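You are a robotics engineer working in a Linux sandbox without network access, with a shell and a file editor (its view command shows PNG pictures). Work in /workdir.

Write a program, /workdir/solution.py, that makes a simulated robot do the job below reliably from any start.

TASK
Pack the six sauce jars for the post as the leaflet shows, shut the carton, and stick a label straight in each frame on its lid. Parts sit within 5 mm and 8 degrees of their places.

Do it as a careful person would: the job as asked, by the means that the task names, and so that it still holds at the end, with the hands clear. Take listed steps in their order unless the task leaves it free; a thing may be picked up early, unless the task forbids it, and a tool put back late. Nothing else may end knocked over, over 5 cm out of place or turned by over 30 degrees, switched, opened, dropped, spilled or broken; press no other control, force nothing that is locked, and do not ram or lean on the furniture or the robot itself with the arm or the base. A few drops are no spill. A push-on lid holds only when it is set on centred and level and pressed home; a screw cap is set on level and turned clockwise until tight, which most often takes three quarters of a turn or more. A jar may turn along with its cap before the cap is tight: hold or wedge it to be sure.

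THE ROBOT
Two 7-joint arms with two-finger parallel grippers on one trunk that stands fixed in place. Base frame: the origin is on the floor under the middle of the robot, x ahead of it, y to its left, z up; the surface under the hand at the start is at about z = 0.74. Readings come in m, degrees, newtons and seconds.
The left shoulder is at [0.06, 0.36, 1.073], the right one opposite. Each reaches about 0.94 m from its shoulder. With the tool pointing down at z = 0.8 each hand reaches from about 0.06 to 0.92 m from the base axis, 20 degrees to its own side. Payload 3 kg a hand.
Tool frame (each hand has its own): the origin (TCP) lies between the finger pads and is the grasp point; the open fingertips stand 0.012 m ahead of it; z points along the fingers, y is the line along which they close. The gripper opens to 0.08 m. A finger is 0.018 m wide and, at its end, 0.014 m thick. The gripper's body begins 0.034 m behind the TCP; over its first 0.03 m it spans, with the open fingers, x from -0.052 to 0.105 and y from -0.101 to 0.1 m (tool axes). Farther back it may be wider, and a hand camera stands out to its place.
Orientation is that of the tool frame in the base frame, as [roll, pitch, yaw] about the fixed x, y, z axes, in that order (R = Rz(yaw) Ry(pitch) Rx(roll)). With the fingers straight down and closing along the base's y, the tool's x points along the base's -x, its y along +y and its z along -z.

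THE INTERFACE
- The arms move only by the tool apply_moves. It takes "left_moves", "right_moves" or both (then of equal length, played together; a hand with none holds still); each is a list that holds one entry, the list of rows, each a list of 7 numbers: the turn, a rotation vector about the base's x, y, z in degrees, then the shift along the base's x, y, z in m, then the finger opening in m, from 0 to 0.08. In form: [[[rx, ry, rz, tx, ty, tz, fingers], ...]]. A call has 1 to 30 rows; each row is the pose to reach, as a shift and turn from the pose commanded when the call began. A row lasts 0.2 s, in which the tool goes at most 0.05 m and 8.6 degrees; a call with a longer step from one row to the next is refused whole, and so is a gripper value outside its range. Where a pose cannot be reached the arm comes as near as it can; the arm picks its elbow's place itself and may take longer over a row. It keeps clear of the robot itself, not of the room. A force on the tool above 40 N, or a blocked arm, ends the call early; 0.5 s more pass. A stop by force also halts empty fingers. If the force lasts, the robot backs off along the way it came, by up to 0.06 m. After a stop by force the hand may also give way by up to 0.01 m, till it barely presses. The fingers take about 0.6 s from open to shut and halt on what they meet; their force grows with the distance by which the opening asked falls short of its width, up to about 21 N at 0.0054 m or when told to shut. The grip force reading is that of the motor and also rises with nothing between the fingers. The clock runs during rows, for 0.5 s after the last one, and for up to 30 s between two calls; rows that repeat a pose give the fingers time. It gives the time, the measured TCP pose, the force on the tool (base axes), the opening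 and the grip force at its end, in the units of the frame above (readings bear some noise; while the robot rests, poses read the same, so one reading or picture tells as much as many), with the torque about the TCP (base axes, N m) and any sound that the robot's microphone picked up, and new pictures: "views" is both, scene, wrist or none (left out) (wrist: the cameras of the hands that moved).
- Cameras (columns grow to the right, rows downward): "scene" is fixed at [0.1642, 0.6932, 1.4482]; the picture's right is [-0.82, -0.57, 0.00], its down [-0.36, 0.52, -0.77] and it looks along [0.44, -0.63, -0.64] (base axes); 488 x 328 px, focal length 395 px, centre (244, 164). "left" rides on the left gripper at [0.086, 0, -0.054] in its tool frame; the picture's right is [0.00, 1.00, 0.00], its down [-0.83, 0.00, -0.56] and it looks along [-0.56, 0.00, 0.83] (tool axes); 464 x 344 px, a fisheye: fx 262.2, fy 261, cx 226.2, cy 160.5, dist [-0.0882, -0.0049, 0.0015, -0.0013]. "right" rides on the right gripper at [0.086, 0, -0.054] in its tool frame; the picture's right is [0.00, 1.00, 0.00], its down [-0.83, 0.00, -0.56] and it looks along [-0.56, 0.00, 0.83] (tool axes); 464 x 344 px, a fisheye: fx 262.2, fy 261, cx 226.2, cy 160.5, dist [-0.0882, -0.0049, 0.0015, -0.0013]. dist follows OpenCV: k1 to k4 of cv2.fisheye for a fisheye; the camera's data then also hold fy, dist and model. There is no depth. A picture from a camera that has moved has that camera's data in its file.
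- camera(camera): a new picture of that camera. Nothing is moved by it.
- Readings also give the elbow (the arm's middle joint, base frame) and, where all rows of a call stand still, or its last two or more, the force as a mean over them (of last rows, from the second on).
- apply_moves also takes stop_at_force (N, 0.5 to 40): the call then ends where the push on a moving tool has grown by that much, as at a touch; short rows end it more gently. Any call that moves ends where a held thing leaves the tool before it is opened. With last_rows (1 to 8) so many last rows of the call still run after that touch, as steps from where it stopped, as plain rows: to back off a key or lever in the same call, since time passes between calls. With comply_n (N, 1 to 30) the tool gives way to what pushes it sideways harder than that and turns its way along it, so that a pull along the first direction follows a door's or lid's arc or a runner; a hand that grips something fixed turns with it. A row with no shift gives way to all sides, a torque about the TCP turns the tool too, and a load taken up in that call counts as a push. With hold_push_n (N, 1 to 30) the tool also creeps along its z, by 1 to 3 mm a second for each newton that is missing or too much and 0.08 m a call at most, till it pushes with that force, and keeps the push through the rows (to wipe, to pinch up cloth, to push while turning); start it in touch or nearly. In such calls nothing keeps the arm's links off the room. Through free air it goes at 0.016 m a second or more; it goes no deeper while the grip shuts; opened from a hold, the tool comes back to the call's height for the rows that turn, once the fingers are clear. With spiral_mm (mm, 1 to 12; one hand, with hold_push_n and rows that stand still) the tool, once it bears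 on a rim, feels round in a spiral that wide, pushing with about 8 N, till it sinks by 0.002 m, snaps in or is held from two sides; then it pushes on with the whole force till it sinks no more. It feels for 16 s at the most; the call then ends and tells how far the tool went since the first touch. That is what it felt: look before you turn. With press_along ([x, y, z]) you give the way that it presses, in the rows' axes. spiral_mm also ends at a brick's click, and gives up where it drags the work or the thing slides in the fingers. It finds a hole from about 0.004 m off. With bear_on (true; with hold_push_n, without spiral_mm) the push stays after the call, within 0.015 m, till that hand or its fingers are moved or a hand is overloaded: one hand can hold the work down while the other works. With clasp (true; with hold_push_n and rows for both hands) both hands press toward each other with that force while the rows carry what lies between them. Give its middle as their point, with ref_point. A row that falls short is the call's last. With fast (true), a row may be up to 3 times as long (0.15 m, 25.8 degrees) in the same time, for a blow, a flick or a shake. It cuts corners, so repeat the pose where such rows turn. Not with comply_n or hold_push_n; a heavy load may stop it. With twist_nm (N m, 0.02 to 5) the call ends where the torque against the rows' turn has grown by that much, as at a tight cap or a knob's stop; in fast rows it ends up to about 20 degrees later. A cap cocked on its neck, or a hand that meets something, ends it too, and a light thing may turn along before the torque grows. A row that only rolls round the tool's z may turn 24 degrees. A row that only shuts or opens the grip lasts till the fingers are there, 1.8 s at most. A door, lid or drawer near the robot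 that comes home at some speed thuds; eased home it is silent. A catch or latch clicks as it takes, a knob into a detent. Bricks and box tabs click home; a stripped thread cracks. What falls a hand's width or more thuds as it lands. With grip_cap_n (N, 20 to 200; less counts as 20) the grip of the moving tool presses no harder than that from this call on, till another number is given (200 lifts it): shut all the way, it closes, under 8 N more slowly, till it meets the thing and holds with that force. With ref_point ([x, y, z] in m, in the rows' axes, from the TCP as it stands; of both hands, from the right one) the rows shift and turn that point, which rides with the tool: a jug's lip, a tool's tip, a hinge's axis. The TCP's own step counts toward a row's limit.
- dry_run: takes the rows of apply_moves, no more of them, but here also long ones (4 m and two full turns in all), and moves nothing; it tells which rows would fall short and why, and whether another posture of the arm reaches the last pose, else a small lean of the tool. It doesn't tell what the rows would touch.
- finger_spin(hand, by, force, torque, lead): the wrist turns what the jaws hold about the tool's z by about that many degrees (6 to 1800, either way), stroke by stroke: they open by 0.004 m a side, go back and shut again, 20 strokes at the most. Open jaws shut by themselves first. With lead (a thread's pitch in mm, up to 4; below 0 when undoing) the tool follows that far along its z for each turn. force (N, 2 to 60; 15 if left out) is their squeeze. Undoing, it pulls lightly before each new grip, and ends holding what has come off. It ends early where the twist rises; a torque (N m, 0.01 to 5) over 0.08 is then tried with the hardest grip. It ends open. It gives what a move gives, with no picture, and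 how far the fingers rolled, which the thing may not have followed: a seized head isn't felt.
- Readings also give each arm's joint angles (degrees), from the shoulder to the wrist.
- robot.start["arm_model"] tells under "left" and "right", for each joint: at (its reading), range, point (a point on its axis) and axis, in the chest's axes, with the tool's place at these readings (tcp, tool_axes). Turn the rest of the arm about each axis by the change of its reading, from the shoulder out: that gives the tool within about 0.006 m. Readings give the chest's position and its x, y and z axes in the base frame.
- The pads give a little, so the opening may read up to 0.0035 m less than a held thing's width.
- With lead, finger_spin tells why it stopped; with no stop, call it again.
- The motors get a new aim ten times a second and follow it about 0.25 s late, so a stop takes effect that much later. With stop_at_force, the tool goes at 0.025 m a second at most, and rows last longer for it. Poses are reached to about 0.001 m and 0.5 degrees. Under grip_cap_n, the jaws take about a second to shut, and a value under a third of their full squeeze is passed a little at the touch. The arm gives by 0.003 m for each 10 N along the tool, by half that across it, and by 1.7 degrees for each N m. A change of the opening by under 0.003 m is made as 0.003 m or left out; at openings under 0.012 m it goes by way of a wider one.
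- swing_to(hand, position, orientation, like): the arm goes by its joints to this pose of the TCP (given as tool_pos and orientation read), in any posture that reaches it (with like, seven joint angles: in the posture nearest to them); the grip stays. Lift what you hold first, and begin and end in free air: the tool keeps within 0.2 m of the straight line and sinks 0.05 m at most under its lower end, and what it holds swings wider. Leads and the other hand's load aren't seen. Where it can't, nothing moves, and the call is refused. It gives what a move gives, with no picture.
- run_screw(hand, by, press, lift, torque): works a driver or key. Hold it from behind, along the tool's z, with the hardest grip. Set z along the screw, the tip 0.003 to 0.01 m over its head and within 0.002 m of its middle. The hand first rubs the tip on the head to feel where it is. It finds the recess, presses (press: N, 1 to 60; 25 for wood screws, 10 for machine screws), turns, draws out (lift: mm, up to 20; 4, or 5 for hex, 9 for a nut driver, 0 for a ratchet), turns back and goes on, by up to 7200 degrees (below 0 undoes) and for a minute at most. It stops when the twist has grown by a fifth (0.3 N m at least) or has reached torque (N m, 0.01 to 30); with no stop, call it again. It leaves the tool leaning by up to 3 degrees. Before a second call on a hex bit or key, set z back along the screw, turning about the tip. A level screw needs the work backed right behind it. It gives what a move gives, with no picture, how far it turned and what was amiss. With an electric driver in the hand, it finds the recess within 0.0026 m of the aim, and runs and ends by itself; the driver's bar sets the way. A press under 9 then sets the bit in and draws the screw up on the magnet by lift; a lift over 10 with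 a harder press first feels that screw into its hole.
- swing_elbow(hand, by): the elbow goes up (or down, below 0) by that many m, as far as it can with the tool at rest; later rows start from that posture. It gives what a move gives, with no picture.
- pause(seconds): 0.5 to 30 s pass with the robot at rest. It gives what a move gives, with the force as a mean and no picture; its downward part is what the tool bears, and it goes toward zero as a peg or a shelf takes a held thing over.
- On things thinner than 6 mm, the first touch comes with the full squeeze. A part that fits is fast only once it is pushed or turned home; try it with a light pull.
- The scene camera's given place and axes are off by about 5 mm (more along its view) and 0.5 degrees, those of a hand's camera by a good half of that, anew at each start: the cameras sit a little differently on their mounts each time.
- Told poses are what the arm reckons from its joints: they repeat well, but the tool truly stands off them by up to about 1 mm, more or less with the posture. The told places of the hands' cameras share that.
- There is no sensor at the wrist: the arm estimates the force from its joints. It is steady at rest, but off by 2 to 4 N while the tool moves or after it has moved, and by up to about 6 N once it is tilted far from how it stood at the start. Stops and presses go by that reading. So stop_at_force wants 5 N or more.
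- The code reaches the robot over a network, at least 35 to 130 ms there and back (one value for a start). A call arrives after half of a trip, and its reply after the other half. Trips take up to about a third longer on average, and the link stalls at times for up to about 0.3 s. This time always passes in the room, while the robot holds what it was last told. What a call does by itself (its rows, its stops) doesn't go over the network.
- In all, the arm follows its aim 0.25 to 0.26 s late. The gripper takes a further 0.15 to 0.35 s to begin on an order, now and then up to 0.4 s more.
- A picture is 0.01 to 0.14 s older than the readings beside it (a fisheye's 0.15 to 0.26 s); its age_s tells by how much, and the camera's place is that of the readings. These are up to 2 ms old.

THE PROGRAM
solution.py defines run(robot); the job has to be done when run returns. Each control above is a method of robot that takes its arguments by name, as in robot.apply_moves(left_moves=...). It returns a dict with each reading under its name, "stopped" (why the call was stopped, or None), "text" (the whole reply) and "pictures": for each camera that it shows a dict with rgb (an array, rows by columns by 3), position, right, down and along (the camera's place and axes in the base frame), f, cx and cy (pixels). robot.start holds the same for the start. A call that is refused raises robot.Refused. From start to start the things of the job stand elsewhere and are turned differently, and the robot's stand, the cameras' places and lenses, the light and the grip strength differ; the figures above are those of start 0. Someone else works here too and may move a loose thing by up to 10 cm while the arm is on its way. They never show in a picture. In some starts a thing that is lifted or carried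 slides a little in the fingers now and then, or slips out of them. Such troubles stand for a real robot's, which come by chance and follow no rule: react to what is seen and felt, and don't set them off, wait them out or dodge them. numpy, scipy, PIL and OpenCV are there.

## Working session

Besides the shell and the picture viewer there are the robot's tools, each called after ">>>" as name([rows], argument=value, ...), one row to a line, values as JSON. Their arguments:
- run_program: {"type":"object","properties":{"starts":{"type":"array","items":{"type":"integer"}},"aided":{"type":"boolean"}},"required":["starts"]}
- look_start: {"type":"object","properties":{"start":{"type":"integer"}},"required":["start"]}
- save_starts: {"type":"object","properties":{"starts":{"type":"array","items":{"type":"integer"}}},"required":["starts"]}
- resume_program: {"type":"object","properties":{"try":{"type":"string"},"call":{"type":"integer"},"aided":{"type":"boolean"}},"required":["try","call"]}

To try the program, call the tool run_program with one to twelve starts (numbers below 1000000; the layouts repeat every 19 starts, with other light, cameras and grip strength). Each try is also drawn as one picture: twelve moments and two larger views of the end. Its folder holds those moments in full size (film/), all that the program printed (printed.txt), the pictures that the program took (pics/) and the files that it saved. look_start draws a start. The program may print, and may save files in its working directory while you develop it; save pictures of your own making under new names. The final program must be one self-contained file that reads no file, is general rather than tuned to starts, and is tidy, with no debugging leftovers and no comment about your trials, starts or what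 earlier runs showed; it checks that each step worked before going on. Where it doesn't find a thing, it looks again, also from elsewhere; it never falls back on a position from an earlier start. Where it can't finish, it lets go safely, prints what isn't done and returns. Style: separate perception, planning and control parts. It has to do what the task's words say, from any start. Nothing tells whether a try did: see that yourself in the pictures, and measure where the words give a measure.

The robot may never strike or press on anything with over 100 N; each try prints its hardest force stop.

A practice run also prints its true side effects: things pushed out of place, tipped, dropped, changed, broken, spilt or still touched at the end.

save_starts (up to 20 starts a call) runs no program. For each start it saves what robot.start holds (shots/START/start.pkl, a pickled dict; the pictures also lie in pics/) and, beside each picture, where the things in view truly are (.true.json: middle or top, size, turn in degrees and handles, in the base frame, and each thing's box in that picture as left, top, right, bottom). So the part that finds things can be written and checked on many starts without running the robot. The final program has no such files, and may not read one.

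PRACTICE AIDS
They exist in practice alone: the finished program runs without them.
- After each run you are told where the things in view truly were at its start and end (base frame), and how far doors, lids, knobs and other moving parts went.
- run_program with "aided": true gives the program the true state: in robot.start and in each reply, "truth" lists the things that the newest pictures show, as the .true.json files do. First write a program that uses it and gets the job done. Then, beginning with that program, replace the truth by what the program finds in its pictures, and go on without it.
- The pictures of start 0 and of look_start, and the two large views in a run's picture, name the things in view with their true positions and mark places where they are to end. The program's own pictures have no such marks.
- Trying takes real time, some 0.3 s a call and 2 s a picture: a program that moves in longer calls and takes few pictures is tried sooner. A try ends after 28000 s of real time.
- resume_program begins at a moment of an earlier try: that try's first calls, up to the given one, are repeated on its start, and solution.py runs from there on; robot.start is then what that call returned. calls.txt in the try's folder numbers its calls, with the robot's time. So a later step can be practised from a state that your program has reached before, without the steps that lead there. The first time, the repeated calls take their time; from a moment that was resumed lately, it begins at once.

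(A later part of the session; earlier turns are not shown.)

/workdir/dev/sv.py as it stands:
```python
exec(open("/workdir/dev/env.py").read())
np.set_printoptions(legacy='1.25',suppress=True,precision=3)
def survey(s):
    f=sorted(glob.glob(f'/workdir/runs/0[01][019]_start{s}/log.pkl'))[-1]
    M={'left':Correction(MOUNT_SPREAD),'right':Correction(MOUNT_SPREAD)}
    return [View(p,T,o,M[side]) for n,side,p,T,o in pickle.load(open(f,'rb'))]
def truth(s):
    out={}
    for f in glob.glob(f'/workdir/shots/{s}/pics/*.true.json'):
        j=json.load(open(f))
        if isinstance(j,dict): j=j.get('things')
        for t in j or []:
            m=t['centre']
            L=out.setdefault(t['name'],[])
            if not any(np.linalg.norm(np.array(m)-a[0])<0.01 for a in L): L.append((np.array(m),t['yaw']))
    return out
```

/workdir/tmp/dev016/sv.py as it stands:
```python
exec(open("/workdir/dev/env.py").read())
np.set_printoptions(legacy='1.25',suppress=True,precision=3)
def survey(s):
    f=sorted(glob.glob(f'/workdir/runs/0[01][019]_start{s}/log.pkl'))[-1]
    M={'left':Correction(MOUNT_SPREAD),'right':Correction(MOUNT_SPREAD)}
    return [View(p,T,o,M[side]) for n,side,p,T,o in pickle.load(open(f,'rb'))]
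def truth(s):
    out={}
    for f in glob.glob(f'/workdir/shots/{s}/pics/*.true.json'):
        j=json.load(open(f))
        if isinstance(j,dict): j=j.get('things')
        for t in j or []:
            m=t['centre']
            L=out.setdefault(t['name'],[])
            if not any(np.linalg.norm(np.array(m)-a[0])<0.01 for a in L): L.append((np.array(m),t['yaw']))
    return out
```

```bash
cd /workdir; cat dev/p0_geom.py dev/p1_view.py
```

```text
import contextlib
import copy
import itertools
from dataclasses import dataclass

import cv2
import numpy as np
from scipy import ndimage
from scipy.spatial.transform import Rotation

# ---------------------------------------------------------------------------
# Geometry: poses are 4 x 4 matrices, lengths are in m, angles in degrees
# ---------------------------------------------------------------------------

MM = 0.001
X, Y, Z = np.eye(3)
DOWN = np.diag([-1.0, 1.0, -1.0, 1.0])      # fingers down, hand camera looking ahead


def shift(x=0.0, y=0.0, z=0.0):
    pose = np.eye(4)
    pose[:3, 3] = x, y, z
    return pose


def turn(axis, degrees):
    pose = np.eye(4)
    pose[:3, :3] = Rotation.from_rotvec(np.asarray(axis) * degrees, degrees=True).as_matrix()
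    return pose


def upright(x, y, z, yaw=0.0):
    return shift(x, y, z) @ turn(Z, yaw)


def raised(pose, height):
    return shift(z=height) @ pose


def inverse(pose):
    out = np.eye(4)
    out[:3, :3] = pose[:3, :3].T
    out[:3, 3] = -pose[:3, :3].T @ pose[:3, 3]
    return out


def apply(pose, points):
    return np.asarray(points) @ pose[:3, :3].T + pose[:3, 3]


def nudged(pose, twist):
    """The pose after a small shift and turn (radians), both in its own axes."""
    step = shift(*twist[:3])
    step[:3, :3] = Rotation.from_rotvec(twist[3:]).as_matrix()
    return pose @ step


def twist_of(pose):
    return np.r_[pose[:3, 3], Rotation.from_matrix(pose[:3, :3]).as_rotvec()]


def yaw_of(pose):
    return np.degrees(np.arctan2(pose[1, 0] - pose[0, 1], pose[0, 0] + pose[1, 1]))


def lean_of(pose):
    return np.degrees(np.arccos(np.clip(pose[2, 2], -1, 1)))


def wrap(degrees, period=360.0):
    return (degrees + period / 2) % period - period / 2


def unit(vectors):
    return vectors / np.maximum(np.linalg.norm(vectors, axis=-1, keepdims=True), 1e-12)


def flat_distance(a, b):
    return float(np.linalg.norm(a[:2, 3] - b[:2, 3]))

# ---------------------------------------------------------------------------
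# Perception 1: pictures, and fitting models of known things to their edges
# ---------------------------------------------------------------------------

def hand_blocks(opening, margin=0.0):
    """The gripper as boxes (middle, half size) in the tool frame."""
    blocks = [((0, 0, -70 * MM), (31 * MM, 104 * MM, 36 * MM))]
    for side in (-1, 1):
        y = opening / 2
        blocks.append(((0, side * (y + 7 * MM), 1 * MM), (9 * MM, 7.5 * MM, 11 * MM)))
        blocks.append(((0, side * (y + 12 * MM), -15 * MM), (10.5 * MM, 10 * MM, 7 * MM)))
        blocks.append(((0, side * (y + 16 * MM), -28 * MM), (10.5 * MM, 11 * MM, 7 * MM)))
    return [(np.array(middle), np.array(half) + margin) for middle, half in blocks]


def crosses_box(eye, points, middle, half):
    """Which of the sight lines from the eye to the points pass through a box."""
    way = points - eye
    way = np.where(np.abs(way) < 1e-9, 1e-9, way)
    low, high = (middle - half - eye) / way, (middle + half - eye) / way
    enter, leave = np.minimum(low, high).max(axis=-1), np.maximum(low, high).min(axis=-1)
    return (enter < leave) & (enter < 1) & (leave > 0)


def crosses_drum(eye, points, radius, bottom, top):
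    """Which of the sight lines pass through a cylinder round the z axis."""
    way = points - eye
    a = np.maximum((way[..., :2] ** 2).sum(axis=-1), 1e-12)
    b = way[..., :2] @ eye[:2]
    root = np.sqrt(np.maximum(b * b - a * (eye[:2] @ eye[:2] - radius ** 2), 0))
    rise = np.where(np.abs(way[..., 2]) < 1e-9, 1e-9, way[..., 2])
    low, high = (bottom - eye[2]) / rise, (top - eye[2]) / rise
    enter = np.maximum((-b - root) / a, np.minimum(low, high))
    leave = np.minimum((-b + root) / a, np.maximum(low, high))
    return (enter < leave) & (enter < 1) & (leave > 0)


class Correction:
    """How far a hand camera truly sits from its told place, and how far it may."""

    def __init__(self, freedom):
        self.pose, self.freedom = np.eye(4), freedom


class View:
    """One picture of a hand camera, balanced so that the bench is grey."""

    LENS_RADIUS = 252
    TINTS = {"light": (0.30, 0.45, 0.25), "brown": (1, 0, -1), "gold": (0.3, 0.9, -1.2),
             "red": (1, -1, 0), "pink": (1.3, -1.4, 0.1), "mauve": (0.9, -1.95, 1.05),
             "yellow": (0.3, 1.0, -0.6), "dark": (-0.30, -0.45, -0.25)}
    HUES = {"brown": ((0.30, -0.35), (0.10, 0.14)), "gold": ((0.21, -0.85), (0.14, 0.35)),
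            "red": ((1.10, -0.15), (0.60, 0.30)), "pink": ((0.27, 0.05), (0.14, 0.09)),
            "white": ((0.02, -0.02), (0.15, 0.15))}     # middle and width of log(r/g), log(b/g)

    def __init__(self, picture, tool, opening, mount):
        axes = np.column_stack([picture["right"], picture["down"], picture["along"]])
        self.told = shift(*picture["position"])
        self.told[:3, :3] = Rotation.from_matrix(axes).as_matrix()
        self.tool, self.opening = tool, opening
        self.mount, self.stance = mount, Correction(ARM_SPREAD)     # for all its pictures, and for this one
        self.in_the_way = []                                        # the other hand, if it is in the picture
        self.focal = np.array([picture["f"], picture.get("fy", picture["f"])])
        self.centre = np.array([picture["cx"], picture["cy"]]) - 0.5
        self.bend = np.r_[1.0, picture.get("dist", np.zeros(4))]
        raw = picture["rgb"].astype(np.float32)
        self.size = raw.shape[1::-1]
        self.grid = np.stack(np.meshgrid(*map(np.arange, self.size)), axis=-1).astype(float)
        self.open = self._open_pixels()
        self.rgb = raw / self._bench_colour(raw)
        self.layers = {}

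    @property
    def pose(self):
        return self.told @ self.mount.pose @ self.stance.pose

    @property
    def eye(self):
        return self.pose[:3, 3]

    def _open_pixels(self):
        """Pixels inside the lens circle that do not show the hand itself."""
        coarse = self.grid[::2, ::2]
        to_tool = inverse(self.tool)
        eye, far = apply(to_tool, self.eye), apply(to_tool, self.eye + self.rays(coarse))
        free = np.linalg.norm(coarse - self.centre, axis=-1) < self.LENS_RADIUS
        for middle, half in hand_blocks(self.opening, 2.5 * MM):
            free &= ~crosses_box(eye, far, middle, half)
        free[[0, -1], :] = free[:, [0, -1]] = False
        return cv2.resize(free.astype(np.uint8), self.size, interpolation=cv2.INTER_NEAREST) > 0

    def _bench_colour(self, raw):
        """The bench is the bluest of the large, fairly bright areas."""
        pixels = cv2.blur(raw, (5, 5))[self.open][::7] + 1
        pixels = pixels[pixels.sum(axis=1) > 0.7 * np.median(pixels.sum(axis=1))]
        warmth = pixels[:, 0] / pixels[:, 2]
        low, high = np.percentile(warmth, [4, 22])
        return np.median(pixels[(warmth >= low) & (warmth <= high)], axis=0).astype(np.float32)

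    def layer(self, tint):
        if tint not in self.layers:
            self.layers[tint] = self.rgb @ np.float32(self.TINTS[tint])
        return self.layers[tint]

    def likeness(self, hue):
        """How well each pixel matches a hue (0 to 1); white also has to be lighter than the bench."""
        if ("hue", hue) not in self.layers:
            logs = np.log(cv2.GaussianBlur(self.rgb, (0, 0), 0.8) + 0.03)
            middle, width = np.float32(self.HUES[hue])
            match = 1 / (1 + (((logs[..., ::2] - logs[..., 1:2] - middle) / width) ** 2).sum(axis=-1) ** 2)
            if hue == "white":
                match = np.clip(logs[..., 1] / 0.5, -0.5, match)
            self.layers["hue", hue] = match
        return self.layers["hue", hue]

    def project(self, points):
        local = apply(inverse(self.pose), points)
        across = np.maximum(np.hypot(local[..., 0], local[..., 1]), 1e-9)
        angle = np.minimum(np.arctan2(across, local[..., 2]), 1.5)
        radius = angle * np.polyval(self.bend[::-1], angle ** 2)
        return self.centre + self.focal * local[..., :2] * (radius / across)[..., None]

    def rays(self, pixels):
        flat = (np.asarray(pixels, float) - self.centre) / self.focal
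        radius = np.maximum(np.linalg.norm(flat, axis=-1), 1e-9)
        angles = np.linspace(0, 1.5, 300)
        angle = np.interp(radius, angles * np.polyval(self.bend[::-1], angles ** 2), angles)
        local = np.concatenate([flat * (np.sin(angle) / radius)[..., None], np.cos(angle)[..., None]], axis=-1)
        return local @ self.pose[:3, :3].T

    def onto_level(self, pixels, z):
        rays = self.rays(pixels)
        return self.eye + rays * ((z - self.eye[2]) / np.minimum(rays[..., 2:], -1e-3))

    def shows(self, pixels):
        column = np.clip(np.rint(pixels[..., 0]).astype(int), 0, self.size[0] - 1)
        row = np.clip(np.rint(pixels[..., 1]).astype(int), 0, self.size[1] - 1)
        return self.open[row, column]

    @staticmethod
    def sample(layer, pixels):
        return ndimage.map_coordinates(layer, [pixels[..., 1], pixels[..., 0]], order=1, mode="nearest")


def span(low, high, step):
    return np.linspace(low, high, 1 + int(np.ceil(abs(high - low) / step)))


def round_about(radius, count=24):
    angles = np.linspace(0, 2 * np.pi, count, endpoint=False)
    return radius * np.column_stack([np.cos(angles), np.sin(angles)])


def area(x_range, y_range, step=6.0):
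    return np.array(list(itertools.product(span(*x_range, step), span(*y_range, step))))


def border(half_x, half_y, step=6.0):
    points = area((-half_x, half_x), (-half_y, half_y), step)
    return points[(np.abs(points) > np.array([half_x, half_y]) - 0.01).any(axis=1)]


class Shape:
    """A model of a thing; its methods take mm, with the origin under the thing's middle.

    Marks lie along its edges. Each has a place, the edge's direction, a direction towards
    the side on which its tint is stronger, and the radius of the rod whose outline it is.
    Patches say where a hue is expected (or not, with a weight below zero).
    Boxes and drums block the sight; the points on their tops keep the hands away.
    """

    def __init__(self, name, period, soft_width=None, held_tint=None):
        self.name, self.period = name, period       # it looks the same when turned by period
        self.soft_width = soft_width                # its free width between the fingers, if it gives
        self.held_tint = held_tint                  # if its edges look different in the hand's shadow
        self.guesses = [np.eye(4)]                  # poses that a match of its patches may stand for
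        self.fallen = None                          # a shape with the patches of its look when it lies on its side
        self.points, self.tangents, self.inward, self.tops = np.zeros((4, 0, 3))
        self.radii, self.tints = np.zeros(0), np.zeros(0, dtype="U12")
        self.boxes, self.drums, self.patches = [], [], []

    def marks(self, points, tangents, inward, tint, rod=0.0):
        count = len(points)
        self.points = np.vstack([self.points, points * MM])
        self.tangents = np.vstack([self.tangents, np.broadcast_to(tangents, (count, 3))])
        self.inward = np.vstack([self.inward, np.broadcast_to(inward, (count, 3))])
        self.radii = np.r_[self.radii, np.full(count, rod * MM)]
        self.tints = np.r_[self.tints, [tint] * count]

    def line(self, start, end, inward, tint, count, rod=0.0):
        start, end = np.array(start, float), np.array(end, float)
        shares = (np.arange(count)[:, None] + 1.0) / (count + 1)
        self.marks(start + shares * (end - start), unit(end - start), inward, tint, rod)

    def rectangle(self, half_x, half_y, z, tint, counts, sense=1, x=0.0, y=0.0):
        for side in (-1, 1):
            self.line((x - half_x, y + side * half_y, z), (x + half_x, y + side * half_y, z),
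                      -sense * side * Y, tint, counts[0])
            self.line((x + side * half_x, y - half_y, z), (x + side * half_x, y + half_y, z),
                      -sense * side * X, tint, counts[1])

    def circle(self, radius, z, tint, count, sense=1, y=0.0, rod=0.0, inward=None):
        outward = np.column_stack([round_about(1.0, count), np.zeros(count)])
        self.marks(outward * radius + (0, y, z), np.cross(Z, outward),
                   -sense * outward if inward is None else inward, tint, rod)

    def include(self, other, offset):
        """Take over the marks of another shape."""
        for index in range(len(other.points)):
            self.marks(other.points[[index]] / MM + offset, other.tangents[index], other.inward[index],
                       other.tints[index], other.radii[index] / MM)

    def patch(self, hue, weight, z, *points):
        self.patches.append((hue, weight, z * MM, np.vstack(points) * MM))

    def top(self, points, z):
        self.tops = np.vstack([self.tops, np.column_stack([points, np.broadcast_to(z, len(points))]) * MM])

    def box(self, x_range, y_range, z_range):
        low, high = np.array([x_range, y_range, z_range], float).T * MM
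        self.boxes.append(((low + high) / 2, np.abs(high - low) / 2))
        self.top(area(x_range, y_range), z_range[1])

    def drum(self, radius, bottom, top):
        self.drums.append((radius * MM, bottom * MM, top * MM))

    def squeezed(self, opening):
        """Its look in a grip along y."""
        factor = min(opening / (self.soft_width * MM), 1.0) if self.soft_width else 1.0
        look, scale = copy.copy(self), np.array([1, factor, 1])
        look.points, look.tangents = self.points * scale, unit(self.tangents * scale)
        look.boxes = [(middle * scale, half * scale) for middle, half in self.boxes]
        look.drums = [(radius * factor, bottom, top) for radius, bottom, top in self.drums]
        look.tints = np.full(len(self.tints), self.held_tint) if self.held_tint else self.tints
        return look

    def blocks(self, eye, points, margin):
        hidden = np.zeros(points.shape[:-1], bool)
        for middle, half in self.boxes:
            hidden |= crosses_box(eye, points, middle, np.maximum(half + margin, 1e-5))
        for radius, bottom, top in self.drums:
            hidden |= crosses_drum(eye, points, radius + margin, bottom - margin, top + margin)
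        return hidden


class Thing:
    """A shape at a pose, with how well the pictures bore that pose out (0 to 1)."""

    def __init__(self, shape, pose):
        self.shape, self.look, self.pose = shape, shape, pose
        self.support, self.marks_seen = 0.0, 0
        self.level = pose[2, 3]     # the height at which it was first found

    @property
    def place(self):
        return self.pose[:3, 3]

    def hides(self, eye, points, margin):
        to_local = inverse(self.pose)
        return self.look.blocks(apply(to_local, eye), apply(to_local, points), margin)

    def outline(self, view, others=()):
        """The marks in sight: their places, pixels, picture normals and tints."""
        shape, axes = self.look, self.pose[:3, :3]
        points, tangents = apply(self.pose, shape.points), shape.tangents @ axes.T
        sight = unit(points - view.eye)
        across = np.cross(tangents, points - view.eye)
        miss = np.maximum(np.linalg.norm(across, axis=1), 1e-9)         # by which each edge passes the eye
        broad = (miss > 0.3 * np.linalg.norm(points - view.eye, axis=1)) & (miss > 1.2 * np.abs(shape.radii))
        across = unit(across)
        facing = (across * (shape.inward @ axes.T)).sum(axis=1)
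        across *= np.where(shape.radii != 0, np.sign(shape.radii), np.sign(facing))[:, None]
        points = points - across * (miss * np.tan(np.arcsin(np.minimum(np.abs(shape.radii) / miss, 0.9))))[:, None]
        pixels = view.project(points)
        along = unit(view.project(points + tangents * MM) - pixels)
        normals = np.column_stack([-along[:, 1], along[:, 0]])
        normals *= np.sign(((view.project(points + across * MM) - pixels) * normals).sum(axis=1))[:, None]
        seen = broad & view.shows(pixels) & ((np.abs(facing) > 0.1) | (shape.radii != 0))
        seen &= ~self.hides(view.eye, points, -0.3 * MM)
        beside = points - 0.4 * MM * across       # these tints do not show against the thing's own faces
        seen &= ~np.isin(shape.tints, ("brown", "gold")) | ~self.hides(view.eye, 2 * beside - view.eye, 0)
        for other in {*others, *view.in_the_way}:
            if other is not self and np.linalg.norm(other.place - self.place) < 0.3:
                seen &= ~other.hides(view.eye, points - 2 * MM * sight, 1.0 * MM)
        return points[seen], pixels[seen], normals[seen], shape.tints[seen]


def edge_profiles(view, pixels, normals, tints, reach):
    """How strongly each mark's edge shows at offsets along its normal."""
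    offsets = np.arange(-reach - 1.0, reach + 1.01, 0.5)
    along = np.column_stack([normals[:, 1], -normals[:, 0]])
    spots = (pixels[:, None, None] + offsets[:, None, None] * normals[:, None, None]
             + np.array([-1.0, 0.0, 1.0])[:, None] * along[:, None, None])
    light = view.sample(view.layer("light"), spots).mean(axis=2)
    strength = np.zeros((len(pixels), len(offsets) - 2))
    for tint in np.unique(tints):
        rows = tints == tint
        for name in tint.split("|"):
            if name == "line":
                profile = light[rows]
                padded = np.pad(profile, ((0, 0), (3, 3)), mode="edge")
                value = (np.minimum(padded[:, :-6], padded[:, 6:]) - profile)[:, 1:-1] * 2
            else:
                profile = view.sample(view.layer(name), spots[rows]).mean(axis=2)
                value = profile[:, 2:] - profile[:, :-2]
            strength[rows] = np.maximum(strength[rows], value)
    return offsets[1:-1], strength / (light.mean(axis=1, keepdims=True) + 0.3)


def find_edges(view, pixels, normals, tints, reach):
    """For each mark: the offset in pixels to its edge, and a weight from 0 to 1."""
    offsets, strength = edge_profiles(view, pixels, normals, tints, reach)
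    left, middle, right = strength[:, :-2], strength[:, 1:-1], strength[:, 2:]
    peaks = np.where((middle >= left) & (middle > right), middle, 0)
    best = np.argmax(np.sqrt(peaks) * np.exp(-0.5 * (offsets[1:-1] / reach) ** 2), axis=1)
    rows = np.arange(len(pixels))
    a, b, c = left[rows, best], middle[rows, best], right[rows, best]
    offset = offsets[1:-1][best] + 0.5 * np.clip((c - a) / np.maximum(2 * (2 * b - a - c), 1e-6), -0.5, 0.5)
    return offset, np.clip((peaks[rows, best] - 0.015) / 0.045, 0, 1)


def edge_equations(thing, view, others, reach):
    """Offsets of the edges, weights, and their rates with the thing's and the camera's twist."""
    points, pixels, normals, tints = thing.outline(view, others)
    if len(points) == 0:
        return np.zeros(0), np.zeros(0), np.zeros((0, 6)), np.zeros((0, 6))
    offset, weight = find_edges(view, pixels, normals, tints, reach)
    rate = np.column_stack([((view.project(points + axis * 1e-4) - pixels) * normals).sum(axis=1) / 1e-4
                            for axis in (X, Y, Z)])

    def by_twist(pose):
        return np.hstack([rate @ pose[:3, :3], np.cross(points - pose[:3, 3], rate) @ pose[:3, :3]])

    return offset, weight, by_twist(thing.pose), -by_twist(view.pose)


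def spread(x, y, z, roll, pitch, yaw):
    """How far a pose may stray, in mm and degrees about its own axes."""
    return np.maximum(np.r_[np.array([x, y, z]) * MM, np.radians([roll, pitch, yaw])], 1e-6)


def in_own_axes(freedom, pose):
    """A spread in the axes of a thing at a pose, from that in the axes round it."""
    return (freedom.reshape(2, 3) @ np.abs(pose[:3, :3])).ravel()


ON_BENCH = spread(30, 30, 0, 0, 0, 20)
MOUNT_SPREAD = spread(3, 3, 3, 0.3, 0.3, 0.3)
ARM_SPREAD = spread(0.3, 0.3, 0.3, 0.04, 0.04, 0.04)
OTHER_ARM_SPREAD = spread(1.5, 1.5, 1.5, 0.2, 0.2, 0.2)
EDGE_NOISE = 1.0        # pixels; generous, since neighbouring marks err alike


def fit(things, views, freedom=ON_BENCH, others=(), reaches=(6, 4, 3, 2, 1.5, 1.5), mounts=()):
    """Move the things (and the given camera mounts) until their edges match the pictures."""
    corrections = [*mounts, *(view.stance for view in views)]
    bodies = [*things, *corrections]
    homes = [thing.pose for thing in things] + [np.eye(4)] * len(corrections)
    spreads = np.array(np.broadcast_to(freedom, (len(things), 6)))
    spreads[[thing.shape.period == 0 for thing in things], 5] = 1e-6
    spreads = np.concatenate([spreads.ravel(), *(correction.freedom for correction in corrections)])
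    for reach in reaches:
        strayed = np.concatenate([twist_of(inverse(home) @ body.pose) for home, body in zip(homes, bodies)])
        matrix, pull = np.diag(spreads ** -2.0), -strayed / spreads ** 2
        agreed, seen = np.zeros((2, len(things)))
        for view, (index, thing) in itertools.product(views, enumerate(things)):
            offset, weight, by_thing, by_camera = edge_equations(thing, view, [*things, *others], reach)
            agreed[index] += ((weight > 0.2) & (np.abs(offset) < 1.0)).sum()
            seen[index] += len(offset)
            rows = np.zeros((len(offset), len(bodies), 6))
            rows[:, index] = by_thing
            rows[:, [body in (view.mount, view.stance) for body in bodies]] = by_camera[:, None]
            rows = rows.reshape(len(offset), len(spreads))
            weight = weight / (1 + (offset / (0.45 * reach)) ** 2) / EDGE_NOISE ** 2
            matrix += rows.T @ (rows * weight[:, None])
            pull += rows.T @ (offset * weight)
        for body, step in zip(bodies, np.linalg.solve(matrix, pull).reshape(-1, 6)):
            body.pose = nudged(body.pose, step)
    for thing, good, count in zip(things, agreed, seen):
        thing.support, thing.marks_seen = good / max(count, 1), int(count)


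def evidence(thing, pose, views):
    """How many of a thing's marks would lie near edges if it had this pose."""
    trial, total = copy.copy(thing), 0.0
    trial.pose = pose
    for view in views:
        _, pixels, normals, tints = trial.outline(view)
        if len(pixels):
            offset, weight = find_edges(view, pixels, normals, tints, 4)
            total += (weight * np.exp(-(offset / 3) ** 2)).sum()
    return total


def fit_from(guesses, things, views, freedom, others):
    """Fit things, the first one from the best of several guesses at its pose. The first guess is favoured."""
    thing, homes = things[0], [body.pose for body in things[1:]]

    def attempt(guess, bonus=0):
        for body, pose in zip(things, [guess, *homes]):
            body.pose = pose
        fit(things, views, freedom, others)
        return (thing.marks_seen * (thing.support - 0.3) + bonus,
                [(body.pose, body.support, body.marks_seen) for body in things])

    results = [attempt(guesses[0], 5)]
    if thing.support < 0.88 and thing.marks_seen:
        least = 0.7 * evidence(thing, thing.pose, views)
        ranked = sorted(((evidence(thing, guess, views), guess) for guess in guesses[1:]), key=lambda pair: -pair[0])
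        results += [attempt(guess) for score, guess in ranked[:3] if score > least]
    for body, outcome in zip(things, max(results, key=lambda result: result[0])[1]):
        body.pose, body.support, body.marks_seen = outcome


class Survey:
    """Searches a part of the bench for things, by where their hues lie in all the given views."""

    CELL = 3 * MM
    UNSEEN = 0.2        # likeness given to cells that no view shows

    def __init__(self, views, low, high):
        self.views, self.low, self.maps = views, np.array(low, float), {}
        self.grid = np.stack(np.meshgrid(*(np.arange(a, b, self.CELL) for a, b in zip(low, high)),
                                         indexing="ij"), axis=-1)

    def level(self, hue, z):
        """The mean likeness to a hue at a height; near views count most."""
        if (hue, round(z, 4)) not in self.maps:
            points = np.dstack([self.grid, np.full(self.grid.shape[:2], z)])
            weights = np.full(self.grid.shape[:2], 0.1)
            total = weights * self.UNSEEN
            for view in self.views:
                pixels = view.project(points).astype(np.float32)
                weight = view.shows(pixels) / ((points - view.eye) ** 2).sum(axis=-1)
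                total += weight * cv2.remap(view.likeness(hue), pixels, None, cv2.INTER_LINEAR)
                weights += weight
            self.maps[hue, round(z, 4)] = np.float32(total / weights)
        return self.maps[hue, round(z, 4)]

    def scores(self, shape, z, yaw):
        total = 0.0
        for hue, weight, height, points in shape.patches:
            cells = np.rint(points @ turn(Z, yaw)[:2, :2].T / self.CELL).astype(int)
            half = np.abs(cells).max()
            kernel = np.zeros((2 * half + 1, 2 * half + 1), np.float32)
            np.add.at(kernel, tuple((cells + half).T), weight / len(cells))
            total = total + cv2.filter2D(self.level(hue, z + height), -1, kernel, borderType=cv2.BORDER_REPLICATE)
        return total

    def candidates(self, shape, z, count, yaws=None):
        """The likeliest poses, best first, each with its score."""
        yaws = np.arange(0.0, max(shape.period, 1.0), 5.0) if yaws is None else yaws
        stack = np.array([self.scores(shape, z, yaw) for yaw in yaws])
        best = stack.max(axis=0)
        peaks = np.argwhere(best == ndimage.maximum_filter(best, size=13))
        peaks = sorted(map(tuple, peaks), key=lambda cell: -best[cell])[:count]
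        return [(best[cell], upright(*self.grid[cell], z, yaws[np.argmax(stack[(slice(None), *cell)])]))
                for cell in peaks]
```

```bash
cd /workdir; cat dev/tr.sh dev/see.py dev/crop.py dev/held.py; grep -n "Setback\|Step\|STATE" runs/018_start16/trace.txt | cut -c1-160; grep -c . runs/018_start16/trace.txt
```

```text
#!/bin/bash
# tr.sh RUN FROM TO : trace lines from call FROM to call TO, shortened
awk -v a=$2 -v b=$3 '{ if (match($0,/^  #[0-9]+/)) n=substr($0,4,RLENGTH-3)+0; if (n>=a && n<=b) print }' /workdir/runs/$1/trace.txt | sed -E 's/ el\[[^]]*\]//; s/, /,/g; s/^ +//; s/<pack(<steps)?//; s/move<//; s/move_fingers<//; s/-0\.0([] ,])/0\1/g; s/([[ ,])0\.0([] ,])/\10\2/g; s/-?1(79\.[7-9]|80\.0) /180 /; s/ -> None//; s/foam pad/pad/; s/ divider//; s/net sleeve/sleeve/; s/sauce jar/jar/' | grep -v "^#[0-9]* PIC.* watch" | cut -c1-${4:-190}
# see.py RUN scale idx...  draws the believed things (as of the next picture when idx ends with +) on logged pictures
exec(open('dev/sv.py').read())
SH={s.name:s for s in (CARTON,PAD,RACK,SLEEVE,JAR,LID,FEEDER,LEAFLET,LONG,SHORT,FRAGILE,ADDRESS)}
def load(run): return pickle.load(open(glob.glob(f'/workdir/runs/{run}/log.pkl')[0],'rb'))
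def view_at(L,i):
    n,side,p,T,o,m,ths,tr=L[i]; M=Correction(MOUNT_SPREAD); M.pose=m; return View(p,T,o,M)
def things_at(L,i):
    out=[]
    for n,p,*f in L[i][6]:
        out.append(Thing(SH[n],p.copy()))
        if f and f[0]: out[-1].look=SH[n].squeezed(f[0]*(SH[n].soft_width or 1)*MM)
    return out
if __name__=='__main__' and sys.argv[0].endswith('see.py'):
    L=load(sys.argv[1]); sc=float(sys.argv[2]); ims=[]
    for a in sys.argv[3:]:
        i=int(a.rstrip('+-')); v=view_at(L,i); ths=[] if a.endswith('-') else things_at(L,min(i+a.count('+'),len(L)-1))
        im=draw(v,[t for t in ths if len(t.shape.points) and t.shape not in (RACK,FEEDER)],ths,scale=2,crop=False)
        im=cv2.resize(im,None,fx=sc/2,fy=sc/2,interpolation=cv2.INTER_AREA)
        cv2.putText(im,f'{i} {L[i][0]} {L[i][1][0]}',(5,16),0,0.5,(0,255,255),1); ims.append(im)
    sheet(ims,'tmp/a.png',1900)
# crop.py RUN x0 y0 x1 y1 scale idx...
import sys,pickle,glob,cv2,numpy as np
run=sys.argv[1]; x0,y0,x1,y1=map(int,sys.argv[2:6]); sc=float(sys.argv[6])
L=pickle.load(open(glob.glob(f'/workdir/runs/{run}/log.pkl')[0],'rb')); ims=[]
for a in sys.argv[7:]:
    e=L[int(a)]; im=e[2]['rgb'][y0:y1,x0:x1,::-1].astype(np.float32)/255
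    im=(np.clip(im*1.25,0,1)**0.75*255).astype(np.uint8); im=cv2.resize(im,None,fx=sc,fy=sc,interpolation=cv2.INTER_CUBIC)
    cv2.putText(im,f'{a} {e[0][:14]} {e[4]*1000:.1f}',(3,14),0,0.45,(0,255,255),1); ims.append(im)
n=max(1,1900//ims[0].shape[1])
while len(ims)%n and len(ims)>n: ims.append(np.zeros_like(ims[0]))
cv2.imwrite('/workdir/tmp/a.png',np.vstack([np.hstack(ims[i:i+n]) for i in range(0,len(ims),n)]))
# held.py RUN... : true place of the held thing in the tool frame, per picture
import sys
exec(open('dev/see.py').read())
for run in sys.argv[1:]:
    L=load(run); last=None
    for i,(n,side,p,T,o,m,ths,tr) in enumerate(L):
        if n.startswith('watch'): continue
        for th in ths:
            if len(th)>2 and th[2]:
                name={'lid':'carton lid'}.get(th[0],th[0]); c=[t for t in tr or [] if t['name']==name and 'centre' in t]
                if not c: continue
                t=min(c,key=lambda t:np.linalg.norm(np.array(t['centre'])-T[:3,3]))
                loc=apply(inverse(T),np.array(t['centre']))*1000
                if last is None or last[0]!=name or np.abs(loc-last[1]).max()>1.4:
                    print(run,i,name,np.round(loc,1),'tilt',t.get('tilt'),'tool lean %.1f'%lean_of(T@DOWN),'op',o); last=name,loc
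1:Step: finding the things.
54:Step: the foam pad.
55:  STATE after call 27: pack_one foam pad
91:Step: the long divider.
92:  STATE after call 46: pack_one long divider
130:Step: the short dividers.
131:  STATE after call 67: pack_one short divider
170:Setback: the short divider does not go in.
182:Setback: the short divider cannot be seen over its place.
208:Setback: the short divider cannot be seen over its place.
220:Setback: the short divider cannot be seen over its place.
232:Setback: the short divider cannot be seen over its place.
258:Setback: the short divider cannot be seen over its place.
268
```

```bash
cd /workdir; dev/tr.sh 018_start16 60 150 230
```

```text
#60 PIC 24 l views<locate_parcel<aim
confirm carton -> True sup 0.88/240 [614.9 95.4 740.0 | 0 0 -95.5] moved [0.1 -0.2 0 | 0 0 0] TRUE-est [0.1,0.6,0] yaw 0.5
fit_pair long -> True sup 0.79/106 [614.9 96.0 792.5 | 0.1 0.3 -95.5] moved [0 0.2 0 | 0 0.2 0.1] TRUE-est [1.1,1.1,-0.5] yaw 0.5
fit_pair carton -> True sup 0.87/240 [614.9 95.5 740.0 | 0 0 -95.5] TRUE-est [0.1,0.5,0] yaw 0.5
slide long [0.9 0.3 -1.1 | 0 0.1 0.5]
misfit long aim<insert_one aside 0.5 high 1.0 lean 0.3 [-0.5 0 0.5 | 0.1 0.3 0]
#62 t129.0 l insert_one n30 [617.2 120.4 785.5 | 180 -0.1 85.0] e[0.2,0,1.1] F[0.4,0.1,1.8] op0.0027 gf22.2 
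#63 t129.7 l insert_one n1 [617.2 120.4 785.4 | 180 -0.1 85.0] e[0.2,0,1.0] F[0.3,0.1,2.1] op0.0027 gf21.6 
#64 t131.1 l set_fingers<let_go n2 [617.1 120.5 784.0 | 180 0.3 85.0] e[0.1,0.1,-0.7] F[0.8,-0.2,0.2] op0.0177 gf0.0 
#65 t133.6 l insert_one n10 [617.0 121.0 843.7 | 180 0.3 85.0] e[-0.1,0.6,-0.8] F[-1.5,-0.2,-0.2] op0.0177 gf0.1 
#66 PIC 26 l views<sits_one
fit_pair long -> True sup 0.95/133 [616.0 91.9 753.8 | 1.4 0.1 -95.1] moved [3.5 1.5 -0.2 | 1.4 0.1 0.4] TRUE-est [0.4,2.1,0.2] yaw 0.1
fit_pair carton -> True sup 0.94/288 [615.2 93.0 740.0 | 0 0 -95.2] TRUE-est [-0.2,1.0,0] yaw 0.2
misfit long sits_one<g aside 1.5 high 0 lean 1.5 [1.0 0.9 -0.2 | 1.4 0.1 0.1]
Step: the shorts.
STATE after call 67: pack_one short
#68 t139.4 r travel<use n17 [419.7 -459.7 1039.7 | 180 -0.1 180.0] e[-0.3,0.3,-0.3] F[0.2,0.9,-0.6] op0.08 gf0.1 
#69 t142.6 l travel<approach n13 [418.6 377.2 865.1 | 180 0.2 107.2] e[-0.3,-0.1,0.1] F[0.2,0.2,0.3] op0.0177 gf0.1 
#70 PIC 28 l locate<approach<pick
confirm short -> True sup 1.00/77 [431.4 338.5 747.0 | 0 0 -72.8] moved [0.8 0.5 0 | 0 0 0.0] TRUE-est [-0.4,0.5,0] yaw 0.8
#71 t144.8 l approach<pick n7 [419.8 376.4 808.7 | 180 0.2 107.1] e[0.2,-0.3,-0.3] F[0.8,-0.1,-0.6] op0.0177 gf0.1 
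#72 PIC 29 l pick<fetch_one
confirm short -> True sup 1.00/73 [431.5 337.7 747.0 | 0 0 -72.8] moved [0.8 -0.2 0 | 0 0 0] TRUE-est [-0.5,1.3,0] yaw 0.8
confirm short -> True sup 0.99/150 [431.4 338.2 747.0 | 0 0 -72.8] moved [-0.5 0.1 0 | 0 0 0] TRUE-est [-0.4,0.8,0] yaw 0.8
#73 t147.5 l pick<fetch n10 [419.4 376.5 776.9 | 180 0.2 107.1] e[-0.2,0.1,-0.1] F[-0.8,-1.2,-0.6] op0.0177 gf0.1 
#74 t148.9 l set_fingers<pick n2 [419.4 376.4 777.0 | 180 -0.2 107.1] e[-0.1,0,0] F[0.7,-0.4,-0.5] op0.0025 gf21.7 
#75 t150.8 l pick<fetch n7 [419.5 376.2 796.9 | 180 -0.2 107.1] e[0,-0.2,-0.1] F[1.2,-0.8,-0.8] op0.0025 gf21.7 
#76 t155.0 l travel<carry n18 [578.4 128.3 849.5 | 180 -0.1 174.7] e[0.2,0.3,-0.5] F[0,-0.3,1.0] op0.0025 gf22.5 
#77 t159.8 r travel<post_watcher n17 [418.8 -57.7 937.1 | 180 37.2 -140.2] e[0.2,-0.3,-0.3] F[0.9,-0.8,-2.2] op0.08 gf0.1 
#78 PIC 30 l views<locate_parcel<aim
confirm carton -> True sup 0.91/299 [615.1 93.2 740.0 | 0 0 -95.2] moved [-0.2 -0.1 0 | 0 0.0 0] TRUE-est [-0.1,0.8,0] yaw 0.2
fit_pair short -> True sup 0.56/72 [613.9 125.1 820.5 | 0 -0.2 -5.3] moved [-4.3 0.1 1.0 | 0 -0.3 0] TRUE-est [4.2,-0.1,-0.5] yaw 0.3
fit_pair carton -> True sup 0.91/299 [615.1 93.1 740.0 | 0 0 -95.2] TRUE-est [-0.1,0.9,0] yaw 0.2
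slide short [4.4 0.1 -0.9 | 0 -0.3 0]
misfit short aim<insert_one aside 4.1 high 26.7 lean 0.2 [-4.1 0.2 26.5 | 0 -0.2 -0.2]
#80 t162.4 l aim<insert n8 [582.2 127.6 822.8 | 180 -0.2 175.1] e[-0.3,0,-0.3] F[0.4,-0.2,0.4] op0.0025 gf21.8 
#81 PIC 32 l views<locate_parcel<aim
confirm carton -> True sup 0.91/267 [615.3 93.0 740.0 | 0 0 -95.1] moved [0.1 0.2 0 | 0 0 0.1] TRUE-est [-0.3,1.0,0] yaw 0.1
fit_pair short -> True sup 0.72/50 [621.9 124.2 793.2 | 0 0.7 -4.9] moved [4.2 -0.1 -0.5 | 0 0.8 0.1] TRUE-est [-0.1,0.8,-0.2] yaw -0.1
fit_pair carton -> True sup 0.90/268 [615.2 93.0 740.0 | 0 0 -95.1] TRUE-est [-0.2,1.0,0] yaw 0.1
slide short [-0.2 0 -0.9 | 0 0.5 0]
misfit short aim<insert_one aside 3.9 high 0 lean 0.7 [3.8 0.2 -0.8 | 0 0.7 0.2]
#83 t164.1 l aim<insert n3 [578.1 127.8 823.1 | 180 0.5 175.1] e[0.1,-0.2,0] F[1.4,0.1,0.1] op0.0025 gf22.1 
#84 PIC 34 l views<locate_parcel<aim
confirm carton -> True sup 0.88/266 [615.3 92.8 740.0 | 0 0 -95.2] moved [0.2 0.1 0 | 0 0 0] TRUE-est [-0.3,1.2,0] yaw 0.2
fit_pair short -> True sup 0.79/47 [618.3 124.5 793.7 | 0.1 -0.2 -4.9] moved [0.2 0 -0.3 | 0 -0.2 0] TRUE-est [-0.3,0.6,0.3] yaw -0.1
fit_pair carton -> True sup 0.89/265 [615.3 92.8 740.0 | 0 0 -95.2] TRUE-est [-0.3,1.2,0] yaw 0.2
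slide short [-0.3 0 -0.5 | 0 0.3 0]
misfit short aim<insert_one aside 0.6 high -0.1 lean 0.2 [0.2 0.3 -0.3 | 0.1 -0.2 0.3]
#86 t171.0 l insert_one n30 [576.7 127.8 795.3 | 180 0.8 174.9] e[0.7,-0.1,9.4] F[-1.1,-0.3,1.6] op0.0025 gf21.8 ["stopped in row 29 (left hand): the force on the tool changed by as much as was asked; the commanded pose now lies o
#87 t173.4 l insert_one n9 [575.8 128.2 827.5 | 180 0.3 174.8] e[-0.9,0.4,-0.5] F[0.6,0.6,-0.2] op0.0025 gf21.6 
Setback: the short does not go in.
#88 t175.9 l back_off<recovering n10 [575.9 128.1 864.5 | 180 0.3 174.8] e[0.1,-0.1,-0.5] F[0.5,1.1,0.9] op0.0025 gf21.9 
#89 t177.3 r back_off<recovering n4 [418.9 -58.3 946.8 | 180 37.2 -140.2] e[0.1,-0.6,-0.3] F[0.2,0.8,-1.2] op0.08 gf0.1 
#90 t181.3 r travel<use n17 [419.9 -460.6 1040.3 | 180 0.1 -180.0] e[-0.1,-0.6,0.3] F[-0.1,-0.9,0] op0.08 gf0.0 
#91 t182.8 l travel<carry n5 [577.5 127.6 849.0 | 180 0 174.8] e[-0.5,-0.1,-0.5] F[-0.3,0,-1.0] op0.0025 gf22.0 
#92 t186.9 r travel<post_watcher n17 [418.6 -58.0 937.3 | 180 37.1 -140.2] e[0.3,-0.1,0] F[0.4,0.4,0.5] op0.08 gf0.0 
#93 PIC 36 l views<locate_parcel<aim
confirm carton -> True sup 0.92/300 [613.1 93.5 740.0 | 0 0 -94.6] moved [-0.6 -2.2 0 | 0 0 0.6] TRUE-est [0.9,0.5,0] yaw 0.6
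fit_pair short -> False sup 0.51/68 [617.4 123.9 819.3 | -0.2 0.3 -5.2] moved [0 0.0 0 | 0 0.0 0] TRUE-est [-0.5,1.0,0.7] yaw 0.2
fit_pair carton -> False sup 0.92/300 [613.1 93.4 740.0 | 0 0 -94.6] TRUE-est [0.9,0.6,0] yaw 0.6
slide short [-0.3 0 -0.5 | 0 0.3 0]
Setback: the short cannot be seen over its place.
#95 t189.2 l back_off<recovering n6 [577.5 127.6 864.9 | 180 0 174.8] e[0,0.0,-0.1] F[0,-0.1,-2.3] op0.0025 gf22.0 
#96 t190.5 r back_off<recovering n4 [418.9 -58.0 946.6 | 180 37.1 -140.2] e[0.3,0,-0.7] F[-0.2,0,0.1] op0.08 gf0.0 
#97 t194.5 r travel<use n17 [419.5 -459.8 1039.6 | 180 0.1 179.8] e[-0.5,0.2,-0.4] F[1.3,1.2,-1.0] op0.08 gf0.0 
#98 t198.4 l travel<set_down n17 [419.0 376.5 827.1 | 180 -0.4 107.3] e[-0.5,0.1,0.1] F[0.6,0,-0.8] op0.0025 gf22.2 
#99 t201.8 l set_down<put_back n14 [419.2 376.2 776.7 | 180 -0.4 107.3] e[-0.3,-0.2,0.7] F[-0.1,-0.6,-0.4] op0.0025 gf22.3 ["stopped in row 14 (left hand): the force on the tool changed by as much as was asked; the commanded pose 
#100 t203.2 l set_fingers<let_go n2 [419.2 376.2 776.6 | 180 -0.4 107.3] e[0,0.0,-0.1] F[0,-0.7,-0.3] op0.0205 gf0.1 
#101 t205.9 l set_down<put_back n11 [418.9 376.0 846.4 | 180 -0.4 107.3] e[-0.3,-0.2,-0.3] F[0.5,0,-1.3] op0.0205 gf0.1 
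#102 t208.0 l travel<approach n5 [419.8 376.9 865.4 | 180 -0.1 107.2] e[0.2,0.5,0.4] F[-1.0,-0.6,0.5] op0.0175 gf0.1 
#103 PIC 38 l locate<approach<pick
confirm short -> True sup 0.97/79 [431.8 338.5 747.0 | 0 0 -72.9] moved [-0.2 0.4 0 | 0 0.0 -0.1] TRUE-est [0.2,0.5,0] yaw -0.1
#104 t210.3 l approach<pick n7 [420.2 376.6 809.3 | 180 -0.1 107.2] e[0.2,-0.1,0.3] F[0.3,-0.3,-0.8] op0.0175 gf0.0 
#105 PIC 39 l pick<fetch_one
confirm short -> True sup 0.99/75 [432.0 337.1 747.0 | 0 0 -72.8] moved [1.4 -0.2 0 | 0 0.0 0.1] TRUE-est [0,1.9,0] yaw -0.2
confirm short -> True sup 0.99/154 [431.7 338.3 747.0 | 0 0 -72.8] moved [-1.1 0.1 0 | 0 0 0] TRUE-est [0.3,0.7,0] yaw -0.2
#106 t212.9 l pick<fetch n10 [420.2 376.4 776.7 | 180 0.3 107.1] e[0.3,-0.1,-0.3] F[1.0,-0.4,-0.1] op0.0175 gf0.1 
#107 t214.5 l set_fingers<pick n2 [420.2 376.4 776.8 | 180 0.3 107.1] e[0.2,-0.1,-0.1] F[1.2,-1.0,-0.1] op0.0025 gf21.9 
#108 t216.4 l pick<fetch n7 [419.9 376.4 796.8 | 180 0.3 107.1] e[-0.2,0,-0.1] F[0.8,-1.3,-0.9] op0.0025 gf21.4 
#109 t220.6 l travel<carry n18 [575.6 128.0 850.0 | 180 -0.1 175.3] e[-0.2,0,0.0] F[0.4,-0.2,-0.1] op0.0025 gf22.3 
#110 t224.7 r travel<post_watcher n17 [416.0 -57.0 937.3 | 180 37.1 -140.2] e[-0.2,0.1,-0.4] F[1.1,1.0,-0.5] op0.08 gf0.0 
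#111 PIC 40 l views<locate_parcel<aim
confirm carton -> True sup 0.90/300 [613.4 93.2 740.0 | 0 0 -94.5] moved [0.2 0.3 0 | 0 0.0 0] TRUE-est [0.6,0.8,0] yaw 0.5
fit_pair short -> False sup 0.49/78 [615.4 124.7 819.9 | 0 0.1 -4.7] moved [0 0.0 0 | 0 0.0 0] TRUE-est [-0.4,0.3,-1.9] yaw -0.3
fit_pair carton -> False sup 0.90/299 [613.4 93.2 740.0 | 0 0 -94.5] TRUE-est [0.6,0.8,0] yaw 0.5
slide short [0 0 0 | 0 0.0 0]
Setback: the short cannot be seen over its place.
#113 t227.0 l back_off<recovering n6 [575.5 128.1 864.8 | 180 -0.1 175.3] e[-0.1,0.1,-0.2] F[0.1,-0.6,-0.9] op0.0025 gf22.1 
#114 t228.4 r back_off<recovering n4 [415.8 -57.1 947.0 | 180 37.1 -140.1] e[-0.2,-0.1,-0.3] F[0.1,1.8,-0.5] op0.08 gf0.1 
#115 t232.4 r travel<use n17 [419.8 -460.2 1040.2 | 180 0 179.8] e[-0.2,-0.2,0.2] F[1.0,0.6,-0.4] op0.08 gf0.0 
#116 t234.0 l travel<carry n5 [576.1 127.7 850.7 | 180 -0.1 175.3] e[0.1,-0.1,0.7] F[1.0,0.1,-0.3] op0.0025 gf22.0 
#117 t238.4 r travel<post_watcher n17 [416.6 -57.3 937.5 | 180 36.8 -139.9] e[0,0.1,-0.5] F[0.6,0.8,-2.0] op0.08 gf0.0 
#118 PIC 42 l views<locate_parcel<aim
confirm carton -> True sup 0.92/300 [613.2 93.4 740.0 | 0 0 -94.5] moved [-0.1 -0.2 0 | 0 0.0 0] TRUE-est [0.8,0.6,0] yaw 0.5
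fit_pair short -> False sup 0.51/75 [615.9 124.4 820.6 | 0 0.1 -4.7] moved [0 0.0 0 | 0 0.0 0] TRUE-est [0.1,0.6,-2.6] yaw -0.3
fit_pair carton -> False sup 0.93/300 [613.2 93.3 740.0 | 0 0 -94.5] TRUE-est [0.8,0.7,0] yaw 0.5
slide short [0 0 0 | 0 0.0 0]
Setback: the short cannot be seen over its place.
#120 t240.5 l back_off<recovering n5 [576.1 127.6 865.0 | 180 -0.1 175.3] e[0,-0.1,0] F[0,0.2,0] op0.0025 gf22.1 
#121 t241.8 r back_off<recovering n4 [416.7 -57.5 947.9 | 180 36.8 -139.9] e[0.1,-0.2,0.4] F[0.4,0.8,-2.6] op0.08 gf0.0 
#122 t246.3 r travel<use n17 [420.2 -459.7 1039.6 | 180 0.1 179.8] e[0.2,0.3,-0.4] F[0.1,0.3,0.5] op0.08 gf0.0 
#123 t247.9 l travel<carry n5 [575.9 127.8 850.5 | 180 -0.1 175.3] e[0.1,-0.1,0.5] F[0.3,-1.0,0.1] op0.0025 gf21.9 
#124 t252.5 r travel<post_watcher n17 [416.0 -57.4 937.6 | 180 37.0 -140.2] e[-0.4,-0.1,-0.3] F[0.2,0.2,-1.6] op0.08 gf0.0 
#125 PIC 44 l views<locate_parcel<aim
confirm carton -> True sup 0.89/299 [613.3 93.3 740.0 | 0 0 -94.5] moved [0 0.1 0 | 0 0.0 0] TRUE-est [0.7,0.7,0] yaw 0.5
fit_pair short -> False sup 0.49/75 [615.7 124.5 820.4 | 0 0.1 -4.7] moved [0 0.0 0 | 0 0.0 0] TRUE-est [-0.7,0.5,-2.4] yaw -0.3
fit_pair carton -> False sup 0.90/299 [613.4 93.2 740.0 | 0 0 -94.6] TRUE-est [0.6,0.8,0] yaw 0.6
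slide short [0 0 0 | 0 0.0 0]
Setback: the short cannot be seen over its place.
#127 t254.6 l back_off<recovering n5 [576.3 127.9 864.9 | 180 -0.1 175.3] e[0.4,0.1,-0.1] F[0.3,-1.2,-0.1] op0.0025 gf21.9 
#128 t256.0 r back_off<recovering n4 [415.8 -57.5 947.4 | 180 37.0 -140.2] e[-0.2,-0.1,-0.2] F[-0.9,0.3,-1.1] op0.08 gf0.1 
#129 t259.9 r travel<use n17 [420.0 -460.1 1040.4 | 180 0 179.9] e[0,-0.1,0.4] F[0.6,0.6,-0.3] op0.08 gf0.1 
#130 t263.9 l travel<set_down n17 [420.0 376.7 826.6 | 180 0 107.5] e[-0.1,0.3,-0.3] F[1.2,-0.2,0.3] op0.0025 gf22.1 
#131 t267.1 l set_down<put_back n13 [420.8 376.7 777.6 | 180 0.5 107.0] e[0.7,0.3,1.7] F[-0.2,0.2,3.7] op0.0025 gf21.7 
#132 t268.8 l set_fingers<let_go n2 [420.9 376.4 777.6 | 180 0.5 106.9] e[0.6,-0.1,1.2] F[0.4,-0.4,0.1] op0.0205 gf0.1 
#133 t271.6 l set_down<put_back n11 [419.4 376.4 845.4 | 180 0 107.0] e[-1.1,-0.1,-1.4] F[-0.2,-0.2,-0.8] op0.0205 gf0.0 
#134 t273.7 l travel<approach n5 [419.4 376.4 864.3 | 180 0 107.0] e[-0.5,-0.1,-0.7] F[0.7,-0.9,0.2] op0.0175 gf0.0 
#135 PIC 46 l locate<approach<pick
confirm short -> True sup 0.96/74 [432.7 338.7 747.0 | 0 0 -73.1] moved [-0.1 1.1 0 | 0 0 -0.2] TRUE-est [0.3,0.3,0] yaw 0.1
#136 t275.9 l approach<pick n7 [421.2 377.0 808.4 | 180 0.1 107.0] e[0.1,0,-0.6] F[1.0,-1.0,0.5] op0.0175 gf0.1 
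#137 PIC 47 l pick<fetch_one
confirm short -> True sup 0.97/74 [433.2 338.0 747.0 | 0 0 -73.2] moved [0.8 0.2 0 | 0 0 -0.1] TRUE-est [-0.2,1.0,0] yaw 0.2
confirm short -> True sup 0.98/148 [433.0 338.2 747.0 | 0 0 -73.2] moved [-0.2 -0.1 0 | 0 0 0] TRUE-est [0,0.8,0] yaw 0.2
#138 t278.6 l pick<fetch n10 [421.1 376.8 776.9 | 180 0.1 107.0] e[-0.3,0.3,-0.1] F[0.6,-0.5,0.3] op0.0175 gf0.1 
#139 t280.0 l set_fingers<pick n2 [421.1 376.8 776.9 | 180 0.1 107.0] e[-0.2,0.2,-0.1] F[0.4,-0.5,0.3] op0.0025 gf22.0 
#140 t281.9 l pick<fetch n7 [421.5 376.2 796.6 | 180 0.1 107.0] e[0.2,-0.5,-0.3] F[0.4,0.9,-0.8] op0.0025 gf21.7 
#141 t286.1 l travel<carry n18 [576.0 127.6 849.9 | 180 -0.1 175.3] e[0,-0.2,-0.1] F[-0.2,-0.7,-1.0] op0.0025 gf22.0 
#142 t290.2 r travel<post_watcher n17 [416.7 -57.3 937.9 | 180 37.1 -139.8] e[0.2,0.1,0.3] F[0.3,0,-2.9] op0.08 gf0.1 
#143 PIC 48 l views<locate_parcel<aim
confirm carton -> True sup 0.92/299 [613.3 93.1 740.0 | 0 0 -94.6] moved [0.1 -0.1 0 | 0 0.0 0] TRUE-est [0.7,0.9,0] yaw 0.6
fit_pair short -> False sup 0.44/75 [615.8 124.2 819.8 | -0.2 0.1 -4.7] moved [0 0.0 0 | 0 0.0 0] TRUE-est [0.2,0.7,0.2] yaw -0.3
fit_pair carton -> False sup 0.91/299 [613.3 93.0 740.0 | 0 0 -94.6] TRUE-est [0.7,1.0,0] yaw 0.6
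slide short [0 0 0 | 0 0.0 0]
Setback: the short cannot be seen over its place.
#145 t292.5 l back_off<recovering n6 [575.9 127.8 865.3 | 180 -0.1 175.3] e[-0.1,0.2,0.3] F[0.8,0.7,-0.8] op0.0025 gf21.9 
#146 t294.1 r back_off<recovering n5 [416.6 -56.9 948.0 | 180 37.1 -139.7] e[-0.1,0.4,0.1] F[1.1,1.0,-1.4] op0.08 gf0.1 
#147 t298.0 r travel<use n17 [419.9 -459.8 1040.1 | 180 0.2 -180.0] e[-0.1,0.2,0.1] F[-0.2,0.2,-1.6] op0.08 gf0.0 
#148 t302.0 l travel<set_down n17 [421.2 377.3 827.3 | 180 -0.3 107.1] e[-0.1,0.6,0.4] F[-0.6,-0.3,0.4] op0.0025 gf21.7 
#149 t304.9 l set_down<put_back n14 [421.5 376.3 787.3 | 180 -0.1 107.1] e[0.2,-0.4,11.4] F[-0.8,0.4,-0.9] op0.0025 gf22.3 ["stopped in row 11 (left hand): the force on the tool changed by as much as was asked; the commanded pose 
#150 t306.0 l set_fingers<let_go n2 [421.7 376.2 787.5 | 180 -0.1 107.1] e[0.2,-0.1,0.2] F[0.5,0.2,-0.6] op0.0205 gf0.0 
```

```bash
cd /workdir; dev/tr.sh 018_start16 86 86 600; python3 dev/see.py 018_start16 2 36- 37- 36 37
```

```text
#86 t171.0 l insert_one n30 [576.7 127.8 795.3 | 180 0.8 174.9] e[0.7,-0.1,9.4] F[-1.1,-0.3,1.6] op0.0025 gf21.8 ["stopped in row 29 (left hand): the force on the tool changed by as much as was asked; the commanded pose now lies on the row's line,as far along as the tool got"]
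```

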